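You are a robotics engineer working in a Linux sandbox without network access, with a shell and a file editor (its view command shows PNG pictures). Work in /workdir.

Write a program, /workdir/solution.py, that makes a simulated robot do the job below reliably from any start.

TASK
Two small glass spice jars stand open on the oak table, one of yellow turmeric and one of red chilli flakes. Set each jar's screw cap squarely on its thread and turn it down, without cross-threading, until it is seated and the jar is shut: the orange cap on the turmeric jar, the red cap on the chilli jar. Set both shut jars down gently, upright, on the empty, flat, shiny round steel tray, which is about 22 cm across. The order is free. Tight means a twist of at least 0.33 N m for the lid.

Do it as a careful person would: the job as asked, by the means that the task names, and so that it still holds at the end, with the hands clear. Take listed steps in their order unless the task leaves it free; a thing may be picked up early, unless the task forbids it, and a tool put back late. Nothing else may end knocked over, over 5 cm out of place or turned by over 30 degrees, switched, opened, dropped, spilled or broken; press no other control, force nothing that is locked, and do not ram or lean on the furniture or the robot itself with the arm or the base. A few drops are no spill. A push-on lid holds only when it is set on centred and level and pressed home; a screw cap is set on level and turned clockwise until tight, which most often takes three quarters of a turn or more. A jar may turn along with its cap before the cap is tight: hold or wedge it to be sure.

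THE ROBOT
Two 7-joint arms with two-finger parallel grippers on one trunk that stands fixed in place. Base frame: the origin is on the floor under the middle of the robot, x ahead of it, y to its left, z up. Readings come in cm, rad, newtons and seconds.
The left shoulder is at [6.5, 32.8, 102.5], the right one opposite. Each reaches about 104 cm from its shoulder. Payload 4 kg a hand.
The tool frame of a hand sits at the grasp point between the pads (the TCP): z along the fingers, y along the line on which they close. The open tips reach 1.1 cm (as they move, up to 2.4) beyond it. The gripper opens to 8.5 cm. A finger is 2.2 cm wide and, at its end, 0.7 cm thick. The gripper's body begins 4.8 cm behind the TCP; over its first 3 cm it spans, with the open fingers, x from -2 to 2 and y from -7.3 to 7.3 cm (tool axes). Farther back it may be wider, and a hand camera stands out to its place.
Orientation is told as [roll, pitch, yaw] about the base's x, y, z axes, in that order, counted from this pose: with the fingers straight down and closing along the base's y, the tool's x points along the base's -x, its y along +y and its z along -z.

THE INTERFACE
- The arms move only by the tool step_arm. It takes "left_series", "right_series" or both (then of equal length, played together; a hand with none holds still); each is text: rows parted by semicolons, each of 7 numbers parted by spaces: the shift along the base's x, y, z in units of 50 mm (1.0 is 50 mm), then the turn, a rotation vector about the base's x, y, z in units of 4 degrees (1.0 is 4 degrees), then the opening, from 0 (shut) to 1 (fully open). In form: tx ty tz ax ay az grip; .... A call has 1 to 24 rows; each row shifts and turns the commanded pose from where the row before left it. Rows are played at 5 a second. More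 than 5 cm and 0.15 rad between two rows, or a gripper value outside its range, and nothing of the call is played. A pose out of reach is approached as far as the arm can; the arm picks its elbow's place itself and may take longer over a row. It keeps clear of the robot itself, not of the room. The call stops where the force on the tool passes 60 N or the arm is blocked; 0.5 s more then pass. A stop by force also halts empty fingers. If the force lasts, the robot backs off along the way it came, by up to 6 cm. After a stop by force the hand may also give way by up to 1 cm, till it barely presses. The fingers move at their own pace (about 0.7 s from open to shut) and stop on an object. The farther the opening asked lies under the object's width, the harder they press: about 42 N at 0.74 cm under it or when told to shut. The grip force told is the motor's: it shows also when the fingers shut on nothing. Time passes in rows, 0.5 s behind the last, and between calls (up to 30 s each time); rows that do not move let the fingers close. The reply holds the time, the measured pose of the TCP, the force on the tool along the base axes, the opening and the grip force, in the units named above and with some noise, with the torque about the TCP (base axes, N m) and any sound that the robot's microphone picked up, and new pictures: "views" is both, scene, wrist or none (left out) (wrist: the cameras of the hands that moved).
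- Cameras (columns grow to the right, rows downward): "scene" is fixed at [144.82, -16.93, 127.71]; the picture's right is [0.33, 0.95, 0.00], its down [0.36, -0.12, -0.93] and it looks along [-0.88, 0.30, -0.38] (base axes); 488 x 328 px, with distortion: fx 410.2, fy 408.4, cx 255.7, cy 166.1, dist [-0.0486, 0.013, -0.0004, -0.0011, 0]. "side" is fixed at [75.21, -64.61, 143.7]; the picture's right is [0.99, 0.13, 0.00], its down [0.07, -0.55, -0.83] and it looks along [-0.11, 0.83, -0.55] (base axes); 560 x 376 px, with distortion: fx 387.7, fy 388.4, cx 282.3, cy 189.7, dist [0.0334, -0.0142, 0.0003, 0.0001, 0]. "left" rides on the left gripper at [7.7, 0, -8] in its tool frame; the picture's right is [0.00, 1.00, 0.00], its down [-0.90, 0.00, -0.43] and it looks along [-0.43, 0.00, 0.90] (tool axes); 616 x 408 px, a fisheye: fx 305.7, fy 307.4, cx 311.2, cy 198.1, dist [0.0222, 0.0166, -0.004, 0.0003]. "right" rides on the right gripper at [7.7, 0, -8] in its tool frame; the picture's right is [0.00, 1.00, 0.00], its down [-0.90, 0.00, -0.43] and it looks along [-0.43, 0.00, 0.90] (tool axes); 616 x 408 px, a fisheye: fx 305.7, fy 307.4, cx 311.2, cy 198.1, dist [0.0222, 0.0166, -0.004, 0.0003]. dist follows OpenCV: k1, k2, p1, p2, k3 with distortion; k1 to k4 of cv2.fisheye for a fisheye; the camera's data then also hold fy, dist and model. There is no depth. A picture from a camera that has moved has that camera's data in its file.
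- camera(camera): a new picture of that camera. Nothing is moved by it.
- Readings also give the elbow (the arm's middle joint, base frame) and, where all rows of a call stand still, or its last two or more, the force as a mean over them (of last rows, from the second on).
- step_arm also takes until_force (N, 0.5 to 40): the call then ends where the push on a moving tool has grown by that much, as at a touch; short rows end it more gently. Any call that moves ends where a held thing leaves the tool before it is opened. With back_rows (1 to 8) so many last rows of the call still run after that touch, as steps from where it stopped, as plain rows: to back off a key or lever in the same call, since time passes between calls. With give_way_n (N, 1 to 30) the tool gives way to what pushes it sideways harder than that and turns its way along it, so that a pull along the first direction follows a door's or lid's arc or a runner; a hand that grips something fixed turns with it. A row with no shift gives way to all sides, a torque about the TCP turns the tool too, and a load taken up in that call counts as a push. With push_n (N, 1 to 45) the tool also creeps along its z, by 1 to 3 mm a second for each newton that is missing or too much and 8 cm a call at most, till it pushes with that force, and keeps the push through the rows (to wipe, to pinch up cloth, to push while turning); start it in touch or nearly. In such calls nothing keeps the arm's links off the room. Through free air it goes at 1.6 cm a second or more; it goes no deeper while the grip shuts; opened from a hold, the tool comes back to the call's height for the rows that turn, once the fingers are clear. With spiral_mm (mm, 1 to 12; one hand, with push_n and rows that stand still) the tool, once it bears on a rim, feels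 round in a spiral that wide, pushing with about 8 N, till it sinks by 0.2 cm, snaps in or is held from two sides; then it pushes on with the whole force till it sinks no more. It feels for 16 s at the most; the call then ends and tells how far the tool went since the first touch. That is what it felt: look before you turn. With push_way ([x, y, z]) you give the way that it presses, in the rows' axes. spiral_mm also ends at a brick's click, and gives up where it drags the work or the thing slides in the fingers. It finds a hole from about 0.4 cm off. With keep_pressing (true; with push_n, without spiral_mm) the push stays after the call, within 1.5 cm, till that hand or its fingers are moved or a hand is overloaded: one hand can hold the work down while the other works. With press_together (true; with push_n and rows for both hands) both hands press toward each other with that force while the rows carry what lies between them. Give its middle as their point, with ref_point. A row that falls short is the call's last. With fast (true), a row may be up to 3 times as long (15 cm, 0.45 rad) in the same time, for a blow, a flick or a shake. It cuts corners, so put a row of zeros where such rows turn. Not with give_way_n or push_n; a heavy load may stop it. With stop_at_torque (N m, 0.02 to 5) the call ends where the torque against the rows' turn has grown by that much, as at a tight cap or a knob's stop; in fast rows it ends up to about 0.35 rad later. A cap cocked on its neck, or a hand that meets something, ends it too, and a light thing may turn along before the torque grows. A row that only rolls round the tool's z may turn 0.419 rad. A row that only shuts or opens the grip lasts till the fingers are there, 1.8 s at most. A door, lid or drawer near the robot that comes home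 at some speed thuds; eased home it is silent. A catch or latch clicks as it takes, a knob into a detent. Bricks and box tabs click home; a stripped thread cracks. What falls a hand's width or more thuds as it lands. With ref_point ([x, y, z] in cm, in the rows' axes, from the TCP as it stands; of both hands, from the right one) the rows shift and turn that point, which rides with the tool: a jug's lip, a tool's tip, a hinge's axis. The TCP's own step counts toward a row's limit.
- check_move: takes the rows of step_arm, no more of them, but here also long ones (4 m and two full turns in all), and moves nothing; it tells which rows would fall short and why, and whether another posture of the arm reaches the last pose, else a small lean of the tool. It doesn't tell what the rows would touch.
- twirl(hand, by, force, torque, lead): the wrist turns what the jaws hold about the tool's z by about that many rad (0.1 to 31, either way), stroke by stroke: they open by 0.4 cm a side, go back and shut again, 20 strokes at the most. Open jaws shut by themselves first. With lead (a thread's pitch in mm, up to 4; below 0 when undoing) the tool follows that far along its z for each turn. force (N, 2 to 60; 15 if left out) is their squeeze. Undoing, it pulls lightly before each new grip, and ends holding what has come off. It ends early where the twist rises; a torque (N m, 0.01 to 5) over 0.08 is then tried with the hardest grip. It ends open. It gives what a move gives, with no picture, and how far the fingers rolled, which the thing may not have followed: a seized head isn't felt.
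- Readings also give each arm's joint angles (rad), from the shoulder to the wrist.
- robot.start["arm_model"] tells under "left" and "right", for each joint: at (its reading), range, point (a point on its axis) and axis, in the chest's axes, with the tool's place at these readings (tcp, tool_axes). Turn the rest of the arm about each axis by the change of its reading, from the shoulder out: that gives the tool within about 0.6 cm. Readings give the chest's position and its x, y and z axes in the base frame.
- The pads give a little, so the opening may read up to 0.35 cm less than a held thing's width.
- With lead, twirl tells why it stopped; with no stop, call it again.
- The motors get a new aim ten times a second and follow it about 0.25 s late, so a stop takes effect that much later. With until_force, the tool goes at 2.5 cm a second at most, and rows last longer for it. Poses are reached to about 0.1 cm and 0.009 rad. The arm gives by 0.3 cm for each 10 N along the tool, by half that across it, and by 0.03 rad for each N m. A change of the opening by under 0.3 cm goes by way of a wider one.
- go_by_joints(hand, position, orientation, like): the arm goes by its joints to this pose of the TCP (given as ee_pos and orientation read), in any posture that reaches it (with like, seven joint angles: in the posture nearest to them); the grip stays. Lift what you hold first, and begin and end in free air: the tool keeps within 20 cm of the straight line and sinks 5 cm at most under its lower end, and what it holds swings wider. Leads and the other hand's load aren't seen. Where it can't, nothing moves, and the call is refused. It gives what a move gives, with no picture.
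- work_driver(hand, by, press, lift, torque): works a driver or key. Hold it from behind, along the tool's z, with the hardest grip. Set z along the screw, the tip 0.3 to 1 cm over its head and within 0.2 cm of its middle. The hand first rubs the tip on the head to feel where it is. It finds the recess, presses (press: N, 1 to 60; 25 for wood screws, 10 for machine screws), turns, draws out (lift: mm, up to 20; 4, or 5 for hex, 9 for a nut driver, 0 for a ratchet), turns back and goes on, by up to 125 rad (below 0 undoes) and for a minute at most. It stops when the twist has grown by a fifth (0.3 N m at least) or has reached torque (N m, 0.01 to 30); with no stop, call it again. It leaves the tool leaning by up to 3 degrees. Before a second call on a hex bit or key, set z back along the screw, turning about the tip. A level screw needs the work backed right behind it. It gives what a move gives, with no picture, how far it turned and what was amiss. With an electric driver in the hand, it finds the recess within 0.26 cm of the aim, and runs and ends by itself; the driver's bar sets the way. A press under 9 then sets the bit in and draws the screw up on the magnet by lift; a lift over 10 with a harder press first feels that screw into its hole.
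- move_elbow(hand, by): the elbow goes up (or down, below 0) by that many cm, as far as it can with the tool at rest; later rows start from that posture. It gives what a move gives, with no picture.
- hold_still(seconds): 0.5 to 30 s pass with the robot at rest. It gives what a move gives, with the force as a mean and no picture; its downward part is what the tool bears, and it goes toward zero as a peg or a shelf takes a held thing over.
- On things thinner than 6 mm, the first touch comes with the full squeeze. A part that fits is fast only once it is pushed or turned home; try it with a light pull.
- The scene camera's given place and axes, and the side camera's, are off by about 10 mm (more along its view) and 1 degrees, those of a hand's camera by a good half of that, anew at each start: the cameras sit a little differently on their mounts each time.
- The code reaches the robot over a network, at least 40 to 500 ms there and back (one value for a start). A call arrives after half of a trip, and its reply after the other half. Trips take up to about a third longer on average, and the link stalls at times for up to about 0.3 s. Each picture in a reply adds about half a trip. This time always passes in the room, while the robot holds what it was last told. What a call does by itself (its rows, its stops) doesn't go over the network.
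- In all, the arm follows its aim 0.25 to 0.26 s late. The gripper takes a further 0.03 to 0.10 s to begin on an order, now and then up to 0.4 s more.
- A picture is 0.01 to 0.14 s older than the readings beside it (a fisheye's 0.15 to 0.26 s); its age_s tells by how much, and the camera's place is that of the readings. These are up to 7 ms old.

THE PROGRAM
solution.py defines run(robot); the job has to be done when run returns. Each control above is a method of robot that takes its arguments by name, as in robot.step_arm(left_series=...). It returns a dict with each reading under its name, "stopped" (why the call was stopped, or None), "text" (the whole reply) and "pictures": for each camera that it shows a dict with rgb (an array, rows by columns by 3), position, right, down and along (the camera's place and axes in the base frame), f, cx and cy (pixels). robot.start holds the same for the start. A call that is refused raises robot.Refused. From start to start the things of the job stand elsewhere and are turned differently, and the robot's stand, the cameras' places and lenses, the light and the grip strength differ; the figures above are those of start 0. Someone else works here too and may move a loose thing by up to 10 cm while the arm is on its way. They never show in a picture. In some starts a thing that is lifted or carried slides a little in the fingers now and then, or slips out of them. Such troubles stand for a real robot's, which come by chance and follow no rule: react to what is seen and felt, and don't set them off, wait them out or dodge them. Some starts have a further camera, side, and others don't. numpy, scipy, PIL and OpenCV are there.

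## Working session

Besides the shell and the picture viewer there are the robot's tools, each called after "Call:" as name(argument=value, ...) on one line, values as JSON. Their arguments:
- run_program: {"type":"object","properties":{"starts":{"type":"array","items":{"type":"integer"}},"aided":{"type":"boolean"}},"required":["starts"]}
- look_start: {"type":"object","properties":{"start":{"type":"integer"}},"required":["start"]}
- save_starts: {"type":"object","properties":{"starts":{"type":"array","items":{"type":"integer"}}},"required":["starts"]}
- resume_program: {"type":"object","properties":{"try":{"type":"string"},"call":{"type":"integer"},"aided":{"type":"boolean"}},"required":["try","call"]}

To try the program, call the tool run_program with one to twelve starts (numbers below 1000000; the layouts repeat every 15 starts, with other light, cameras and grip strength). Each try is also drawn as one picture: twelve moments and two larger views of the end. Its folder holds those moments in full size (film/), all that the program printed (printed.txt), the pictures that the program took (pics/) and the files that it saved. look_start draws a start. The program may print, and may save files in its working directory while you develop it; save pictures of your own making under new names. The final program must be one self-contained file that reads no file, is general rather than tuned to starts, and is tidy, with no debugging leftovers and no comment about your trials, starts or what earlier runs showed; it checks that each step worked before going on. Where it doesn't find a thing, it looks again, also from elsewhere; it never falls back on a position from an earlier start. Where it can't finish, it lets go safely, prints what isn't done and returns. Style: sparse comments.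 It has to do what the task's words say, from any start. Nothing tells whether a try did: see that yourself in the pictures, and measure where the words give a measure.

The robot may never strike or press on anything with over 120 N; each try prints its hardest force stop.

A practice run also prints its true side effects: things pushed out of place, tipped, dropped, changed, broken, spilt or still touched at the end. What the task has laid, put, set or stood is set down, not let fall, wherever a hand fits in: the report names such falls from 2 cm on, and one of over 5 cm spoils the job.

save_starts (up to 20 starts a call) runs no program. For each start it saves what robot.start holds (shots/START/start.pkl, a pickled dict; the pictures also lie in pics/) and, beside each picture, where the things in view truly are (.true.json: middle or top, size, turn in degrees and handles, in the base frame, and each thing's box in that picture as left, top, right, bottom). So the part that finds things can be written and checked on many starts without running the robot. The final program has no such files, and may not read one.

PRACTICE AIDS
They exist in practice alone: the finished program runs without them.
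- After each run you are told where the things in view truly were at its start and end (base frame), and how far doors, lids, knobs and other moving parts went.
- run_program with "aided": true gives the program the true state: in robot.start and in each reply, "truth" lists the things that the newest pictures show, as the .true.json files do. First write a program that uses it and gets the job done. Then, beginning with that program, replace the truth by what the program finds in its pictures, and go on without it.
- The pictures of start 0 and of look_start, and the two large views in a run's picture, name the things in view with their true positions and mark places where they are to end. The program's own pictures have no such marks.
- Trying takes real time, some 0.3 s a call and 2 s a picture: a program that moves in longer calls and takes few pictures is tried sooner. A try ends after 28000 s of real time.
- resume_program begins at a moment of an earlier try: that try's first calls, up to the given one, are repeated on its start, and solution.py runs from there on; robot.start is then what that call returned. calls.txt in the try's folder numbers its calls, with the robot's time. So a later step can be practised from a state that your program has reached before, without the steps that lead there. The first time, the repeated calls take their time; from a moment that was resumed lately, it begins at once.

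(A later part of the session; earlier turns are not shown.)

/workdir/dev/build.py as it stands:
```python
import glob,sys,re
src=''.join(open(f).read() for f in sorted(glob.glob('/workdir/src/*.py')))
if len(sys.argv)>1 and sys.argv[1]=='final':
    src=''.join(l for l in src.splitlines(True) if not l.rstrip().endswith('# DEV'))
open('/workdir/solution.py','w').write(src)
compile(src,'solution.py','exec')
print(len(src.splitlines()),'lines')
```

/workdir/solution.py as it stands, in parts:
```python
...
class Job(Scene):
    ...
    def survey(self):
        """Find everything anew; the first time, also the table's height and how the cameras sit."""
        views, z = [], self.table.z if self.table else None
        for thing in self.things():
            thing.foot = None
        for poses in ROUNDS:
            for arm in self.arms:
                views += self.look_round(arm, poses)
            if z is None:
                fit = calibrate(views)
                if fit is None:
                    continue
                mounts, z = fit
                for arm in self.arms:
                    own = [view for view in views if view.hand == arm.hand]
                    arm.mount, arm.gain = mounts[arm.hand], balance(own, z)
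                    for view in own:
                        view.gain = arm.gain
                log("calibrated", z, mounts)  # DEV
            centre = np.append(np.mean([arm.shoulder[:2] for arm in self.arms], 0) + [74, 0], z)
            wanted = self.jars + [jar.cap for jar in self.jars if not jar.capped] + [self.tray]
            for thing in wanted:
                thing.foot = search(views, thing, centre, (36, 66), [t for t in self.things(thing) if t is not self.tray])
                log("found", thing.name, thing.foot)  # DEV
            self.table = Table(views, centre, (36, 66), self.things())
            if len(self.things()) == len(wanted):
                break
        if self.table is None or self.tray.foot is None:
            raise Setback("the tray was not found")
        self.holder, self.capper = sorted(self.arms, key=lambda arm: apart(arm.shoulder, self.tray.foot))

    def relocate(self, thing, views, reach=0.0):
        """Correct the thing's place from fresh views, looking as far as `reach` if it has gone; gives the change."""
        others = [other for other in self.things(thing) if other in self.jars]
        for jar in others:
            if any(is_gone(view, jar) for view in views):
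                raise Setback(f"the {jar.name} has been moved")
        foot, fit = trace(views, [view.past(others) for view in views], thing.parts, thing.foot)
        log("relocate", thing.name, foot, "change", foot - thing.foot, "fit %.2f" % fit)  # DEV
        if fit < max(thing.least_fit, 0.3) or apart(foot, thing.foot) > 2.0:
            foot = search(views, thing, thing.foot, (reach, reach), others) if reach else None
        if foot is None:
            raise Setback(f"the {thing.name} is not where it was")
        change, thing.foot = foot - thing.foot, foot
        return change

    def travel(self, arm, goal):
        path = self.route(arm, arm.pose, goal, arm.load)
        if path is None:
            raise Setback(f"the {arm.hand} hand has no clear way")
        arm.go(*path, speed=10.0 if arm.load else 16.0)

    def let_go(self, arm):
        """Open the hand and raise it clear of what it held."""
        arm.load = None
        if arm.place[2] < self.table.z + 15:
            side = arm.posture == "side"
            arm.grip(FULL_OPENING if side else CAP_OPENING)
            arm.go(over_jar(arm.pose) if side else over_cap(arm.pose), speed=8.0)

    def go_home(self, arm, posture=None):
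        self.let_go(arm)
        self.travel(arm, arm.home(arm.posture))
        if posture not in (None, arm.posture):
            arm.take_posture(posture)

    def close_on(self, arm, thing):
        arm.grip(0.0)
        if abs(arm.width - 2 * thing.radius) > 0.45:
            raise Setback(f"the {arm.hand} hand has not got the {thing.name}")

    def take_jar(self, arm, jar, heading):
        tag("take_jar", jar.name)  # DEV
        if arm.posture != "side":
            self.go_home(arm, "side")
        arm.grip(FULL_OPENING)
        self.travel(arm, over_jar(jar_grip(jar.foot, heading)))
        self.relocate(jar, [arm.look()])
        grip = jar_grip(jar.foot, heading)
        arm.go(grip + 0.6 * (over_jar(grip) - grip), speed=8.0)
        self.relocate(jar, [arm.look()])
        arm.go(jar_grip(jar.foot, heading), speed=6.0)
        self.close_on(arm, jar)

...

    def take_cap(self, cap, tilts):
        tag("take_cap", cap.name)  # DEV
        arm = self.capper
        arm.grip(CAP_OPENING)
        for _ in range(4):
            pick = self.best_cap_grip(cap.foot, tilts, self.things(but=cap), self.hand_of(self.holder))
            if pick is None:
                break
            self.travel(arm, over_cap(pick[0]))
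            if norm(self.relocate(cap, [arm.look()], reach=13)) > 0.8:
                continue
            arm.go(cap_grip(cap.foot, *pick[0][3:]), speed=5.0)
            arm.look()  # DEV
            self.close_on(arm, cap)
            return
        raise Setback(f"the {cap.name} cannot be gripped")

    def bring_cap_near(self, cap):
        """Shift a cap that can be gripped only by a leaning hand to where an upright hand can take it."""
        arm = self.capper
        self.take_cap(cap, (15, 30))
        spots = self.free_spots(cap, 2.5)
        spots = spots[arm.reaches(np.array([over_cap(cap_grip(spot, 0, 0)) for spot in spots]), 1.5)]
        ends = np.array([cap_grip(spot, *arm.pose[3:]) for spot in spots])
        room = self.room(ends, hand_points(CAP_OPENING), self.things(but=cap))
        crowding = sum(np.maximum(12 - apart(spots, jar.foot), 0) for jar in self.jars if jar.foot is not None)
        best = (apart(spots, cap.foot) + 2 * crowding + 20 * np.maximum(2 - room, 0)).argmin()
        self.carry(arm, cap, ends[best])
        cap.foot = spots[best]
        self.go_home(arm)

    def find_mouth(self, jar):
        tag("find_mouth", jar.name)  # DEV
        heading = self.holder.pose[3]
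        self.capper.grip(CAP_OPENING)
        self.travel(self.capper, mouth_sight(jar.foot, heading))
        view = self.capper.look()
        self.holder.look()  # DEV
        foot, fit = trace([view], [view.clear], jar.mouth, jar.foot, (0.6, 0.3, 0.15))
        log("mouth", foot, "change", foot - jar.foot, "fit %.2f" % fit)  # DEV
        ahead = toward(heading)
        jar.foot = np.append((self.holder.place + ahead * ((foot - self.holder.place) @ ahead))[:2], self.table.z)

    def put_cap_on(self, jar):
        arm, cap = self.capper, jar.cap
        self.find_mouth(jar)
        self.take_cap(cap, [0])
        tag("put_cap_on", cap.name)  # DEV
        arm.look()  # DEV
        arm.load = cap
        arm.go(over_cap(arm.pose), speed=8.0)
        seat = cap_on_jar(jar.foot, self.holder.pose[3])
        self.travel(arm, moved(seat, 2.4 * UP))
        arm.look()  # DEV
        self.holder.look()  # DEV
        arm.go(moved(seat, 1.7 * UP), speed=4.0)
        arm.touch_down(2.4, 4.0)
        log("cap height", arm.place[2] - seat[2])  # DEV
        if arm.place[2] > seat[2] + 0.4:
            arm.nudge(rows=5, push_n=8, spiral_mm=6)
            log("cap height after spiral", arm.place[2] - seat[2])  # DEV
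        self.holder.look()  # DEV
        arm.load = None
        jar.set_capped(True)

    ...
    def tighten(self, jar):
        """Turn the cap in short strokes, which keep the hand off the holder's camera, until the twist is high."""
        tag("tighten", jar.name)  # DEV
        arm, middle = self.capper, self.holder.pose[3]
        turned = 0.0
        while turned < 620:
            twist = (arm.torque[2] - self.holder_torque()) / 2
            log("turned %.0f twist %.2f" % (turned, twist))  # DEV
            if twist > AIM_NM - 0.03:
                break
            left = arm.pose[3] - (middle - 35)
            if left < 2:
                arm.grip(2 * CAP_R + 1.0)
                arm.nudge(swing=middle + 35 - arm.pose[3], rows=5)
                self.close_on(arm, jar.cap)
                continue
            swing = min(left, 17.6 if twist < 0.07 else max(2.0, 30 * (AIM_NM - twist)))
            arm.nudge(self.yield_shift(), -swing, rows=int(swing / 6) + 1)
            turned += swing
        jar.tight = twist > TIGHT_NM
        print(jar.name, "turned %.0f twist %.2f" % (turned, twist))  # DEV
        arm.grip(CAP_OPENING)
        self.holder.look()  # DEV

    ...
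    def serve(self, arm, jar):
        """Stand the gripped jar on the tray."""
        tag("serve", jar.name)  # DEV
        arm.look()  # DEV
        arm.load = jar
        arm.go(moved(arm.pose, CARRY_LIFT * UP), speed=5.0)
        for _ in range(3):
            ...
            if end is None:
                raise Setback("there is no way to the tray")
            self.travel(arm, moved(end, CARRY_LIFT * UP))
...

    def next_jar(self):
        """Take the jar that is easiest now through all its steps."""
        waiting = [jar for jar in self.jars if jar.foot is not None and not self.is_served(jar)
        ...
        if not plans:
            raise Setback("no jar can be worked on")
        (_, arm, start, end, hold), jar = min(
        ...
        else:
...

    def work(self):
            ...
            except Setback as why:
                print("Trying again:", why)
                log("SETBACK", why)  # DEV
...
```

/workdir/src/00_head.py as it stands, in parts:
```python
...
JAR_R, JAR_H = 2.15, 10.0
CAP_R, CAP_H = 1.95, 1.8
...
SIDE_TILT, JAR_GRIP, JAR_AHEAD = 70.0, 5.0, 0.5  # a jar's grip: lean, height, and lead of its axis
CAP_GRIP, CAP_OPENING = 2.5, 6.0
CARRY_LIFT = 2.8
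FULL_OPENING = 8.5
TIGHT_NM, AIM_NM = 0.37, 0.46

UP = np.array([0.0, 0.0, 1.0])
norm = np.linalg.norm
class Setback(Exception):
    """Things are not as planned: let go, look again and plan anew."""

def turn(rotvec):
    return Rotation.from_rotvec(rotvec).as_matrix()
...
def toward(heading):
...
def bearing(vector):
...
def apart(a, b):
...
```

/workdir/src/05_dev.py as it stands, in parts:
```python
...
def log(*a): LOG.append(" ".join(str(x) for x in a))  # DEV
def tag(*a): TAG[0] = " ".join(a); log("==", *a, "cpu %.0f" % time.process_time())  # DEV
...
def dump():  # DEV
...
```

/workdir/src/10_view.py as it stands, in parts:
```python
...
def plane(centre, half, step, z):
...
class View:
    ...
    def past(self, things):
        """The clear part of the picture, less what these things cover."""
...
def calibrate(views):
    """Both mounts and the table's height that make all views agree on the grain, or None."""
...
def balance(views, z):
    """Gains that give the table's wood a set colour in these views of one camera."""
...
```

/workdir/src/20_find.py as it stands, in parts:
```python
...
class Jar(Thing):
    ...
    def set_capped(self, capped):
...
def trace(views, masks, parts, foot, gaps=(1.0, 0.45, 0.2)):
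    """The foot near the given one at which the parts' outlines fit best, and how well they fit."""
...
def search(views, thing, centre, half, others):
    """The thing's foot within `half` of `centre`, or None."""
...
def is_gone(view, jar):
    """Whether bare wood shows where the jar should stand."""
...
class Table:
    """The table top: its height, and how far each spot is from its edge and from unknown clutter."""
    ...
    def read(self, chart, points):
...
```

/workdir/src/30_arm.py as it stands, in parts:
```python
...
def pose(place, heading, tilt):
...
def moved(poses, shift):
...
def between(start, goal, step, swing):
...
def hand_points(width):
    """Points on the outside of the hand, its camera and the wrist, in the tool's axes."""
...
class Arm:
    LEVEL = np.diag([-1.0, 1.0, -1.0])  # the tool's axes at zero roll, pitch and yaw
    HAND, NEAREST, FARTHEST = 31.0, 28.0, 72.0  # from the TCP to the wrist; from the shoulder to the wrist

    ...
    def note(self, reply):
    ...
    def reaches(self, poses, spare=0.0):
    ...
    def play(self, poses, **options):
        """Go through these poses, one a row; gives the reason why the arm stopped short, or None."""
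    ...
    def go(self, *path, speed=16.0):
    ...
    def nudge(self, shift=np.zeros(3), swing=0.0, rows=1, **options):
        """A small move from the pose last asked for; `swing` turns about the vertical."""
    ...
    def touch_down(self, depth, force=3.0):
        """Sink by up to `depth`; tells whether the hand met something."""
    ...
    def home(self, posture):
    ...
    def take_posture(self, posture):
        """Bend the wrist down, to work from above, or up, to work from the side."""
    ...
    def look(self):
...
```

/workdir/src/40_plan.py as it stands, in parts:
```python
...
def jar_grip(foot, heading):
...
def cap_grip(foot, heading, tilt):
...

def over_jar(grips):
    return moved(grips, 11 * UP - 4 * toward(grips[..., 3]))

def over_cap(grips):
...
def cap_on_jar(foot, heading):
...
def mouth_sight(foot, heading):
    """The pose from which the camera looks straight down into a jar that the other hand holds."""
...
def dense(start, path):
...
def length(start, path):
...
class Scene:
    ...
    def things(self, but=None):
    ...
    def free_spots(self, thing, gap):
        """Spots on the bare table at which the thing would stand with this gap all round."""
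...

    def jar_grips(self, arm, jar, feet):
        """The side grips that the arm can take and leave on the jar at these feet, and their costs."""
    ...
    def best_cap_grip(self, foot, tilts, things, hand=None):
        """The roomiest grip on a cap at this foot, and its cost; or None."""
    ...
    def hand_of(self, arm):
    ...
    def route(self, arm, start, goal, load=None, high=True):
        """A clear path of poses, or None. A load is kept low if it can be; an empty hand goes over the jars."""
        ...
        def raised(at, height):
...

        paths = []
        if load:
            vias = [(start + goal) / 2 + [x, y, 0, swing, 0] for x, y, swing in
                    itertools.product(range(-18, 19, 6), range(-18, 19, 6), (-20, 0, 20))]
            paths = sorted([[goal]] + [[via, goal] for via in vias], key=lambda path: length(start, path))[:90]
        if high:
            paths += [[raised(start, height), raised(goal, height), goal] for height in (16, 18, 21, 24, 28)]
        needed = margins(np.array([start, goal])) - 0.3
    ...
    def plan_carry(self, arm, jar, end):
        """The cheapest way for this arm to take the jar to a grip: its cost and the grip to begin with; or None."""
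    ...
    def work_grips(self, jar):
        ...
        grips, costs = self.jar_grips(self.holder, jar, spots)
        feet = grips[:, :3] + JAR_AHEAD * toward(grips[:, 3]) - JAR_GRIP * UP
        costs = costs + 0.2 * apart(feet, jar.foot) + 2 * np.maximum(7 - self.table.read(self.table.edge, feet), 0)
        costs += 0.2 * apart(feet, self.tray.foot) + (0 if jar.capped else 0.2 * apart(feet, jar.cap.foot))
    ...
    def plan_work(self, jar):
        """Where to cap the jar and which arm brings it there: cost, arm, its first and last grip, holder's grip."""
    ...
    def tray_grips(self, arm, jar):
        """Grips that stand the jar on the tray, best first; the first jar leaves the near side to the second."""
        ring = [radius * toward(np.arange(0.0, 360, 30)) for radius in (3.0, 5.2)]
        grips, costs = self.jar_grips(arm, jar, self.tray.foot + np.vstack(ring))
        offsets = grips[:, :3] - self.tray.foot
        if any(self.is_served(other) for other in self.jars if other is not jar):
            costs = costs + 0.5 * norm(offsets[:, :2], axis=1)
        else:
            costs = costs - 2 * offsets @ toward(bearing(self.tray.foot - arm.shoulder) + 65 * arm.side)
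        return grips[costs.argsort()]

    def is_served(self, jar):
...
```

```bash
cd /workdir && python3 - <<'EOF'
import re
def sub(f, a, b):
    s=open(f).read(); assert s.count(a)==1,(f,a,s.count(a)); open(f,'w').write(s.replace(a,b))
H,V,F,A,P='src/00_head.py','src/10_view.py','src/20_find.py','src/30_arm.py','src/40_plan.py'
sub(H,'CARRY_LIFT = 2.8','JAR_LIFT, CAP_LIFT = 2.8, 1.8')
sub(H,'TIGHT_NM, AIM_NM = 0.37, 0.46','TIGHT_NM, AIM_NM = 0.37, 0.48')
sub(H,'''def turn(rotvec):''','''class Slip(Setback):
    """A carried jar has touched down early; nothing else has changed."""


def turn(rotvec):''')
sub(A,'31.0, 28.0, 72.0','31.0, 26.5, 72.0')
s=open(P).read().replace('CARRY_LIFT','JAR_LIFT'); open(P,'w').write(s)
sub(P,'11 * UP - 4 * toward','11 * UP - 2 * toward')
sub(P,'''def over_jar(''','''def gripped_foot(grips, z):
    """Where on the table stands the jar or cap that these grips hold."""
    tilt = grips[..., 4:]
    ahead = np.where(tilt > 50, JAR_AHEAD, (CAP_GRIP - CAP_H / 2) * np.tan(np.radians(np.minimum(tilt, 50))))
    return (grips[..., :3] + ahead * toward(grips[..., 3])) * [1, 1, 0] + z * UP


def over_jar(''')
sub(P,'''    def jar_grips(self''','''    def can_stand(self, thing, feet):
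        """Which of these feet are on flat ground: the bare table or the floor of the tray."""
        table = self.table
        flat = (table.read(table.edge, feet) > thing.radius + 1) & (table.read(table.room, feet) > thing.radius)
        for other in self.things(but=thing):
            distance = apart(feet, other.foot)
            flat &= (distance > other.radius + thing.radius + 0.6) | (distance < other.radius - thing.radius - 1.5)
        return flat

    def jar_grips(self''')
sub(P,'''            paths = sorted([[goal]] + [[via, goal] for via in vias], key=lambda path: length(start, path))[:90]
        if high:
            paths += [[raised(start, height), raised(goal, height), goal] for height in (16, 18, 21, 24, 28)]''',
'''            paths = sorted([[goal]] + [[via, goal] for via in vias], key=risk)[:90]
        if high:
            heights = (13.5, 15, 16.5, 18, 21, 24, 28)[0 if load else 2:]
            paths += [[raised(start, height), raised(goal, height), goal] for height in heights]''')
sub(P,'''        paths = []
        if load:
''','''        def risk(path):
            return length(start, path) + 6 * np.sum(~self.can_stand(load, dense(start, path)[:, :3]))

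        paths = []
        if load and abs(start[2] - goal[2]) < 3:
''')
sub(P,"        feet = grips[:, :3] + JAR_AHEAD * toward(grips[:, 3]) - JAR_GRIP * UP\n","        feet = gripped_foot(grips, self.table.z)\n")
sub(P,'''        ring = [radius * toward(np.arange(0.0, 360, 30)) for radius in (3.0, 5.2)]
        grips, costs = self.jar_grips(arm, jar, self.tray.foot + np.vstack(ring))
        offsets = grips[:, :3] - self.tray.foot
        if any(self.is_served(other) for other in self.jars if other is not jar):
            costs = costs + 0.5 * norm(offsets[:, :2], axis=1)
        else:
            costs = costs - 2 * offsets @ toward(bearing(self.tray.foot - arm.shoulder) + 65 * arm.side)
        return grips[costs.argsort()]
''','''        feet = self.tray.foot + np.vstack([radius * toward(np.arange(0.0, 360, 30)) for radius in (3.0, 5.4)])
        served = [other for other in self.jars if other is not jar and self.is_served(other)]
        for other in served:
            feet = feet[apart(feet, other.foot) > 7.5]
        grips, costs = self.jar_grips(arm, jar, feet)
        offsets = gripped_foot(grips, self.table.z) - self.tray.foot
        if served:
            costs = costs + 0.5 * norm(offsets, axis=1)
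        else:
            costs = costs - 2 * offsets @ toward(bearing(self.tray.foot - arm.shoulder) + 70 * arm.side)
        return grips[costs.argsort()], np.sort(costs)

    def plan_serving(self, jar):
        """Like plan_work, for a shut jar that can go straight to the tray."""
        plans = []
        for arm in self.arms:
            for end, cost in itertools.islice(zip(*self.tray_grips(arm, jar)), 3):
                carry = self.plan_carry(arm, jar, end)
                if carry:
                    plans.append((cost + carry[0] + 10 * (arm is self.capper), arm, carry[1], None, None))
        return min(plans, key=lambda plan: plan[0], default=None)
''')
EOF
cat > src/50_job.py <<'EOF'


# ---------------------------------------------------------------- the job

# Poses for looking round, from the left shoulder; the right arm takes their mirror images.
ROUNDS = [[(49, 0, 15.5, 0, 42), (52, -16.5, 12.5, -20, 42), (54, -11.5, 5.5, -65, 20), (57, -5.5, 5.5, 50, 15)],
          [(66, -3, 12, 10, 45), (62, -24, 12, -35, 40), (45, -20, 16, 20, 30), (52, 8, 12, 25, 35)]]


class Job(Scene):

    # ---- looking

    def look_round(self, arm, poses):
        if arm.posture != "down":
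            arm.take_posture("down")
        views = []
        for x, y, z, heading, tilt in poses:
            arm.go(pose(arm.shoulder + [x, y * arm.side, z], heading * arm.side, tilt))
            views.append(arm.look())
        arm.go(arm.home("down"))
        return views

    def survey(self):
        """Find everything anew; the first time, also the table's height and how the cameras sit."""
        tag("survey")  # DEV
        views, z = [], self.table.z if self.table else None
        for thing in self.things():
            thing.foot = None
        for poses in ROUNDS:
            for arm in self.arms:
                views += self.look_round(arm, poses)
            if z is None:
                fit = calibrate(views)
                if fit is None:
                    continue
                mounts, z = fit
                for arm in self.arms:
                    own = [view for view in views if view.hand == arm.hand]
                    arm.mount, arm.gain = mounts[arm.hand], balance(own, z)
                    for view in own:
                        view.gain = arm.gain
                log("calibrated", z, mounts)  # DEV
            centre = np.append(np.mean([arm.shoulder[:2] for arm in self.arms], 0) + [74, 0], z)
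            wanted = self.jars + [jar.cap for jar in self.jars if not jar.capped] + [self.tray]
            for thing in wanted:
                thing.foot = search(views, thing, centre, (36, 66), self.jars_but(thing))
                log("found", thing.name, thing.foot)  # DEV
            self.table = Table(views, centre, (36, 66), self.things())
            if len(self.things()) == len(wanted):
                break
        if self.table is None or self.tray.foot is None:
            raise Setback("the tray was not found")
        self.holder, self.capper = sorted(self.arms, key=lambda arm: apart(arm.shoulder, self.tray.foot))

    def jars_but(self, thing):
        return [jar for jar in self.things(but=thing) if jar in self.jars]

    def relocate(self, thing, views, reach=0.0):
        """Correct the thing's place from fresh views, looking as far as `reach` if it has gone; gives the change."""
        jars = self.jars_but(thing)
        for jar in jars:
            if all(jar is not arm.load for arm in self.arms) and any(is_gone(view, jar) for view in views):
                raise Setback(f"the {jar.name} has been moved")
        foot, fit = trace(views, [view.past(jars) for view in views], thing.parts, thing.foot)
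        log("relocate", thing.name, foot, "change", foot - thing.foot, "fit %.2f" % fit)  # DEV
        if fit < max(thing.least_fit, 0.3) or apart(foot, thing.foot) > 2.0:
            foot = search(views, thing, thing.foot, (reach, reach), jars) if reach else None
        if foot is None:
            raise Setback(f"the {thing.name} is not where it was")
        change, thing.foot = norm(foot - thing.foot), foot
        return change

    def watch_tray(self, arm):
        """Bring a free hand to where its camera has the tray in view."""
        heading = bearing(self.tray.foot - arm.shoulder) + 15 * arm.side
        place = arm.shoulder + 57 * toward(heading + 8 * arm.side)
        self.travel(arm, pose([*place[:2], self.table.z + 31], heading - 25 * arm.side, 42))

    # ---- moving and gripping

    def travel(self, arm, goal):
        path = self.route(arm, arm.pose, goal, arm.load)
        if path is None:
            raise Setback(f"the {arm.hand} hand has no clear way")
        if not isinstance(arm.load, Jar):
            arm.go(*path, speed=13.0 if arm.load else 16.0)
        elif arm.play(dense(arm.pose, path), until_force=1.2):
            raise Slip(f"the {arm.load.name} touched something on its way")

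    def close_on(self, arm, thing):
        arm.grip(0.0)
        if abs(arm.width - 2 * thing.radius) > 0.45:
            raise Setback(f"the {arm.hand} hand has not got the {thing.name}")

    def lift(self, arm, thing):
        arm.load = thing
        arm.go(moved(arm.pose, (JAR_LIFT if thing in self.jars else CAP_LIFT) * UP), speed=5.0)

    def set_down(self, arm):
        """Lower the load until it stands; gives by how much it has slid down in the fingers."""
        load = arm.load
        level = self.table.z + (JAR_GRIP if load in self.jars else CAP_GRIP)
        if not arm.touch_down(arm.place[2] - level + 0.9):
            raise Setback(f"the {load.name} did not touch down")
        load.foot, arm.load = gripped_foot(arm.pose, self.table.z), None
        log("touched at %.2f" % (arm.place[2] - level))  # DEV
        return arm.place[2] - level

    def put_aside(self, arm):
        """Set the load down on the nearest flat ground."""
        load = arm.load
        shifts = plane((0, 0), (18, 18), 1.0, 0.0).reshape(-1, 3)
        ends = moved(np.tile(arm.pose, (len(shifts), 1)), shifts[norm(shifts, axis=1).argsort()])
        ends[:, 2] = self.table.z + (JAR_GRIP if load in self.jars else CAP_GRIP)
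        ends = ends[self.can_stand(load, gripped_foot(ends, self.table.z)) & arm.reaches(ends)][:500]
        room = self.room(ends, hand_points(CAP_OPENING), self.things(but=load), self.hand_of(self.other(arm)))
        for end in ends[room > 0.5][:40]:
            if apart(end, arm.pose) < 0.5:
                break
            start = moved(arm.pose, 1.8 * UP)
            path = self.route(arm, start, moved(end, min(start[2] - end[2], 4.6) * UP), load)
            if path:
                arm.go(start, *path, speed=6.0)
                break
        self.set_down(arm)

    def let_go(self, arm):
        """Open the hand and raise it clear of what it held."""
        if arm.load and arm.width > 2:
            self.put_aside(arm)
        arm.load = None
        side = arm.posture == "side"
        if arm.place[2] < self.table.z + 14:
            arm.grip(FULL_OPENING if side else CAP_OPENING)
            arm.go(over_jar(arm.pose) if side else over_cap(arm.pose), speed=8.0)

    def go_home(self, arm, posture=None):
        self.let_go(arm)
        self.travel(arm, arm.home(arm.posture))
        if posture not in (None, arm.posture):
            arm.take_posture(posture)

    def take_jar(self, arm, jar, heading):
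        tag("take_jar", jar.name)  # DEV
        if arm.posture != "side":
            self.go_home(arm, "side")
        arm.grip(FULL_OPENING)
        self.travel(arm, over_jar(jar_grip(jar.foot, heading)))
        self.relocate(jar, [arm.look()])
        grip = jar_grip(jar.foot, heading)
        arm.go(grip + 0.6 * (over_jar(grip) - grip), speed=8.0)
        self.relocate(jar, [arm.look()])
        arm.go(jar_grip(jar.foot, heading), speed=7.0)
        self.close_on(arm, jar)

    def take_cap(self, cap, tilts):
        tag("take_cap", cap.name)  # DEV
        arm = self.capper
        for _ in range(4):
            pick = self.best_cap_grip(cap.foot, tilts, self.things(but=cap), self.hand_of(self.holder))
            if pick is None:
                break
            arm.opening = CAP_OPENING
            self.travel(arm, over_cap(pick[0]))
            if self.relocate(cap, [arm.look()], reach=13) < 0.8:
                arm.go(cap_grip(cap.foot, *pick[0][3:]), speed=6.0)
                self.close_on(arm, cap)
                return
        raise Setback(f"the {cap.name} cannot be gripped")

    def bring_cap_near(self, cap):
        """Shift a cap that only a leaning hand can grip to where an upright hand can take it."""
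        arm = self.capper
        self.take_cap(cap, (15, 30))
        tag("bring_cap_near", cap.name)  # DEV
        spots = self.free_spots(cap, 2.5)
        spots = spots[arm.reaches(np.array([over_cap(cap_grip(spot, 0, 0)) for spot in spots]), 1.5)]
        ends = np.array([cap_grip(spot, *arm.pose[3:]) for spot in spots])
        room = self.room(ends, hand_points(CAP_OPENING), self.things(but=cap))
        crowding = sum(np.maximum(12 - apart(spots, jar.foot), 0) for jar in self.jars_but(cap))
        best = (apart(spots, cap.foot) + 2 * crowding + 20 * np.maximum(2 - room, 0)).argmin()
        self.lift(arm, cap)
        self.travel(arm, moved(ends[best], CAP_LIFT * UP))
        self.set_down(arm)
        self.go_home(arm)

    def bring_jar(self, jar, arm, start, end, hold):
        """Get the jar to the place for capping, and into the holder's grip there."""
        self.take_jar(arm, jar, start[3])
        if norm(start - end) > 1:
            tag("carry", jar.name)  # DEV
            self.lift(arm, jar)
            self.travel(arm, moved(end, JAR_LIFT * UP))
            if self.set_down(arm) > 0.6:
                raise Slip(f"the {jar.name} has slid in the fingers")
        if arm is self.capper:
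            self.go_home(arm, "down")
            self.take_jar(self.holder, jar, hold[3])
        elif norm(start - end) > 1:
            arm.grip(2 * JAR_R + 1.0)
            self.close_on(arm, jar)

    # ---- capping

    def find_mouth(self, jar):
        tag("find_mouth", jar.name)  # DEV
        heading = self.holder.pose[3]
        self.capper.opening = CAP_OPENING
        self.travel(self.capper, mouth_sight(jar.foot, heading))
        view = self.capper.look()
        self.holder.look()  # DEV
        foot, fit = trace([view], [view.clear], jar.mouth, jar.foot, (0.7, 0.35, 0.15))
        log("mouth", foot, "change", foot - jar.foot, "fit %.2f" % fit)  # DEV
        ahead = toward(heading)
        jar.foot = (self.holder.place + ahead * ((foot - self.holder.place) @ ahead)) * [1, 1, 0] + self.table.z * UP

    def approach_low(self, cap, goal):
        """Carry the cap just over the table toward the goal, as far as there is room."""
        arm = self.capper
        line = between(arm.pose, pose([*goal[:2], arm.place[2]], *arm.pose[3:]), 1.0, 1.0)
        sweep = np.stack([moved(line, rise * UP) for rise in (0, 4, 8, 12)])
        room = self.room(sweep, hand_points(4), self.things(but=cap), self.hand_of(self.holder)).min(0)
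        free = np.cumprod((room > 2.2) & self.can_stand(cap, line[:, :3]) & arm.reaches(line)).sum()
        if free > 2:
            arm.go(line[free - 1], speed=10.0)

    def put_cap_on(self, jar):
        arm, cap = self.capper, jar.cap
        self.find_mouth(jar)
        self.take_cap(cap, [0])
        tag("put_cap_on", cap.name)  # DEV
        arm.look()  # DEV
        seat = cap_on_jar(jar.foot, self.holder.pose[3])
        self.lift(arm, cap)
        self.approach_low(cap, seat)
        self.travel(arm, moved(seat, 2.0 * UP))
        arm.look()  # DEV
        self.holder.look()  # DEV
        arm.touch_down(2.7, 4.0)
        log("cap height %.2f" % (arm.place[2] - seat[2]))  # DEV
        if arm.place[2] > seat[2] + 0.4:
            arm.nudge(rows=5, push_n=8, spiral_mm=6)
            log("cap height after spiral %.2f" % (arm.place[2] - seat[2]))  # DEV
        if arm.place[2] > seat[2] + 0.8:
            raise Setback(f"the {cap.name} does not go on")
        arm.look()  # DEV
        self.holder.look()  # DEV
        arm.load = None
        jar.set_capped(True)

    def tighten(self, jar):
        """Turn the cap in short strokes, which keep the hand off the holder's camera, until the twist is high."""
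        tag("tighten", jar.name)  # DEV
        arm, middle = self.capper, self.holder.pose[3]
        if arm.opening:
            arm.opening = CAP_OPENING
            seat = cap_on_jar(jar.foot, middle)
            self.travel(arm, moved(seat, 5 * UP))
            arm.go(seat, speed=5.0)
            self.close_on(arm, jar.cap)
        turned = peak = 0.0
        while turned < 620 and peak < AIM_NM - 0.03:
            left = arm.pose[3] - (middle - 35)
            if left < 2.5:
                arm.grip(2 * CAP_R + 1.0)
                arm.nudge(swing=middle + 35 - arm.pose[3], rows=5)
                self.close_on(arm, jar.cap)
                continue
            swing = min(left, 11.8, max(2.5, (AIM_NM - peak) / 0.028))
            ease = np.clip([0.015, 0.015, 0.03] * (arm.force - 3 * UP), -0.12, 0.12)
            if arm.nudge(ease, -swing, rows=2):
                raise Setback(f"the hand was stopped while it turned the {jar.cap.name}")
            self.holder.note(arm.reply)
            turned += swing
            peak = max(peak, (arm.torque[2] - self.holder.torque[2]) / 2)
            log("turned %.0f twist %.2f" % (turned, peak))  # DEV
        jar.tight = peak > TIGHT_NM
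        print(jar.name, "turned %.0f twist %.2f" % (turned, peak))  # DEV
        arm.grip(CAP_OPENING)
        self.holder.look()  # DEV

    # ---- serving

    def serve(self, arm, jar):
        """Stand the gripped jar on the tray, while the other hand keeps the tray in view."""
        tag("serve", jar.name)  # DEV
        free = self.other(arm)
        if free.posture != "down":
            self.go_home(free, "down")
        self.let_go(free)
        self.watch_tray(free)
        self.relocate(self.tray, [free.look()], reach=14)
        self.lift(arm, jar)
        for _ in range(3):
            ends = moved(self.tray_grips(arm, jar)[0][:10], JAR_LIFT * UP)
            end = next((end for high in (False, True) for end in ends if self.route(arm, arm.pose, end, jar, high)), None)
            if end is None:
                break
            self.travel(arm, end)
            jar.foot = gripped_foot(end, self.table.z)
            if self.relocate(self.tray, [free.look(), arm.look()], reach=14) < 1.0:
                self.set_down(arm)
                self.let_go(arm)
                self.relocate(jar, [arm.look(), free.look()])
                self.go_home(free)
                return
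        raise Setback("there is no way to the tray")

    def next_jar(self):
        """Take the jar that is easiest now through all its steps."""
        waiting = [jar for jar in self.jars if jar.foot is not None and not self.is_served(jar)
                   and (jar.capped or jar.cap.foot is not None)]
        for jar in waiting:
            if not jar.capped and not self.capper.reaches(over_cap(cap_grip(jar.cap.foot, 0, 0)), 0.6):
                self.bring_cap_near(jar.cap)
        plans = [((jar.tight and self.plan_serving(jar)) or self.plan_work(jar), jar) for jar in waiting]
        log("plans", [(jar.name, plan and (round(plan[0]), plan[1].hand, *plan[2:])) for plan, jar in plans])  # DEV
        plans = [(plan, jar) for plan, jar in plans if plan]
        if not plans:
            raise Setback("no jar can be worked on")
        (_, arm, start, end, hold), jar = min(
            plans, key=lambda pair: pair[0][0] + apart(pair[1].foot, self.holder.shoulder))
        self.go_home(self.other(arm))
        if end is None:
            self.take_jar(arm, jar, start[3])
            return self.serve(arm, jar)
        self.bring_jar(jar, arm, start, end, hold)
        if not jar.capped:
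            self.put_cap_on(jar)
        if not jar.tight:
            self.tighten(jar)
        if not jar.tight:
            raise Setback(f"the {jar.cap.name} does not get tight")
        self.serve(self.holder, jar)

    def work(self):
        informed = False
        for _ in range(8):
            try:
                if not informed:
                    self.survey()
                while not all(self.is_served(jar) for jar in self.jars):
                    self.next_jar()
                for arm in self.arms:
                    self.go_home(arm)
                return
            except Setback as why:
                print("Trying again:", why)
                log("SETBACK", why)  # DEV
                informed = isinstance(why, Slip)
                for arm in (self.capper, self.holder):
                    self.let_go(arm)
                    if not informed:
                        self.go_home(arm)


def run(robot):
    job = Job(robot)
    try:  # DEV
        job.work()
    finally:  # DEV
        dump()  # DEV
EOF
python3 - <<'EOF'
def sub(f, a, b):
    s=open(f).read(); assert s.count(a)==1,(f,a,s.count(a)); open(f,'w').write(s.replace(a,b))
sub('/workdir/src/50_job.py','''        self.travel(arm, arm.home(arm.posture))
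''','''        if norm(arm.pose - arm.home(arm.posture)) > 3:
            self.travel(arm, arm.home(arm.posture))
''')
EOF
python3 dev/build.py && python3 dev/fake.py 0 3 | cut -c1-200
```

```text
1212 lines
0 [('turmeric jar', array([69.03, 40.45])), ('chilli jar', array([89.69, 18.44])), ('orange cap', array([67.86, 20.02])), ('red cap', array([67.83,  6.01])), ('tray', array([79.03, -9.74]))] 4.0
    turmeric jar (np.float64(21.4), 'right', array([68.71, 40.06, 90.08, 49.65, 70.  ]), array([63.69, 37.61, 90.08, 51.05, 70.  ]), array([63.69, 37.61, 90.08, 51.05, 70.  ])) True 0.5
    chilli jar (np.float64(33.3), 'right', array([89.26, 18.17, 90.08, 31.89, 70.  ]), array([67.65, 27.65, 90.08, 44.87, 70.  ]), array([67.65, 27.65, 90.08, 44.87, 70.  ])) True 0.2
3 [('turmeric jar', array([79.5 , 25.77])), ('chilli jar', array([81.33,  2.93])), ('orange cap', array([62.96, 20.09])), ('red cap', array([63.  ,  6.03])), ('tray', array([ 62.25, -15.33]))] 3.6
    turmeric jar (np.float64(26.6), 'right', array([79.12, 25.46, 90.12, 38.93, 70.  ]), array([57.62, 11.67, 90.12, 41.26, 70.  ]), array([57.62, 11.67, 90.12, 41.26, 70.  ])) True 1.3
    chilli jar (np.float64(30.1), 'right', array([80.88,  2.71, 90.12, 25.86, 70.  ]), array([63.66, 27.64, 90.12, 46.74, 70.  ]), array([63.66, 27.64, 90.12, 46.74, 70.  ])) True 0.6
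```

Call:
run_program(starts=[3,2,13,7], aided=true)

```text
start 3: the program ran to its end; ended at 961 s after 434 calls; force stops 0; side effects: none; picture: runs/014_start3/film.png
truly, at the start (base frame, cm): turmeric jar middle [79.6, 25.7, 90.0], turned 112.0 degrees; chilli jar middle [81.3, 2.9, 90.0], turned 70.0 degrees; masala box lid middle [62.2, -15.4, 85.6], turned 171.0 degrees; lid middle [63.0, 6.0, 85.9], turned -90.0 degrees; lid middle [63.0, 20.0, 85.9], turned -90.0 degrees
truly, at the end (base frame, cm): turmeric jar middle [60.1, -10.5, 90.2], turned 98.0 degrees; chilli jar middle [65.4, -20.2, 90.2], turned 57.0 degrees; masala box lid middle [62.2, -15.4, 85.6], turned 171.0 degrees; lid middle [65.4, -20.2, 94.7], turned 48.0 degrees; lid middle [60.1, -10.5, 94.7], turned 46.0 degrees; wooden tikki presser middle [88.0, -33.5, 90.8], turned -90.0 degrees
chilli jar turned 262 twist 0.49
turmeric jar turned 262 twist 0.45
Trying again: the turmeric jar is not where it was
Trying again: no jar can be worked on
Trying again: no jar can be worked on
Trying again: no jar can be worked on
Trying again: no jar can be worked on
Trying again: no jar can be worked on
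Trying again: no jar can be worked on
Trying again: no jar can be worked on

start 2: the program ran to its end; ended at 409 s after 231 calls; force stops 0; side effects: none; picture: runs/014_start2/film.png
truly, at the start (base frame, cm): turmeric jar middle [78.9, 47.2, 90.0], turned 127.0 degrees; chilli jar middle [87.5, 1.2, 90.0], turned 13.0 degrees; masala box lid middle [66.5, -11.0, 85.6], turned 90.0 degrees
truly, at the end (base frame, cm): turmeric jar middle [61.6, -11.0, 90.2], turned 78.0 degrees; chilli jar middle [69.5, -15.9, 90.2], turned 0.0 degrees; masala box lid middle [66.5, -11.0, 85.6], turned 90.0 degrees; lid middle [69.5, -15.9, 94.7], turned 47.0 degrees; lid middle [61.6, -11.0, 94.7], turned 40.0 degrees
Trying again: the chilli jar has slid in the fingers
chilli jar turned 261 twist 0.50
Trying again: the turmeric jar touched something on its way
turmeric jar turned 262 twist 0.45
Trying again: the turmeric jar is not where it was

start 13: the program ran to its end; ended at 528 s after 274 calls; force stops 0; side effects: none; picture: runs/014_start13/film.png
truly, at the start (base frame, cm): turmeric jar middle [87.0, 27.4, 90.0], turned 138.0 degrees; chilli jar middle [87.7, 7.6, 90.0], turned -60.0 degrees; masala box lid middle [77.4, -10.4, 85.6], turned -97.0 degrees
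truly, at the end (base frame, cm): turmeric jar middle [87.0, 27.4, 90.0], turned 138.0 degrees; chilli jar middle [70.5, 35.8, 90.0], turned -39.0 degrees; masala box lid middle [77.4, -10.4, 85.6], turned -97.0 degrees; lid middle [73.0, 20.0, 85.9], turned -90.0 degrees; lid middle [69.4, 14.5, 85.9], turned -90.0 degrees; wooden tikki presser middle [98.0, -33.5, 90.8], turned -90.0 degrees
Trying again: the left hand has no clear way
Trying again: the left hand has no clear way
Trying again: the left hand has no clear way
Trying again: the right hand has no clear way
Trying again: the right hand has no clear way
Trying again: the right hand has no clear way
Trying again: the right hand has no clear way
Trying again: the right hand has no clear way

start 7: the program ran to its end; ended at 902 s after 435 calls; force stops 0; side effects: none; picture: runs/014_start7/film.png
truly, at the start (base frame, cm): turmeric jar middle [62.0, 23.9, 90.0], turned 30.0 degrees; chilli jar middle [77.9, 23.4, 90.0], turned -58.0 degrees; masala box lid middle [66.3, -31.3, 85.6], turned 77.0 degrees; lid middle [68.0, 1.0, 85.9], turned -90.0 degrees; lid middle [68.0, 15.0, 85.9], turned -90.0 degrees
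truly, at the end (base frame, cm): turmeric jar middle [69.5, -36.5, 90.2], turned -18.0 degrees; chilli jar middle [64.5, 20.0, 90.0], turned -59.0 degrees; masala box lid middle [66.3, -31.3, 85.6], turned 77.0 degrees; lid middle [69.5, -36.5, 94.7], turned 82.0 degrees; wooden tikki presser middle [93.0, -38.5, 90.8], turned -90.0 degrees; lid middle [62.8, 1.0, 85.9], turned -91.0 degrees
turmeric jar turned 265 twist 0.47
Trying again: the turmeric jar is not where it was
Trying again: the left hand has no clear way
Trying again: the left hand has no clear way
Trying again: the left hand has no clear way
Trying again: the left hand has no clear way
Trying again: the left hand has no clear way
Trying again: the left hand has no clear way
Trying again: the left hand has no clear way
```

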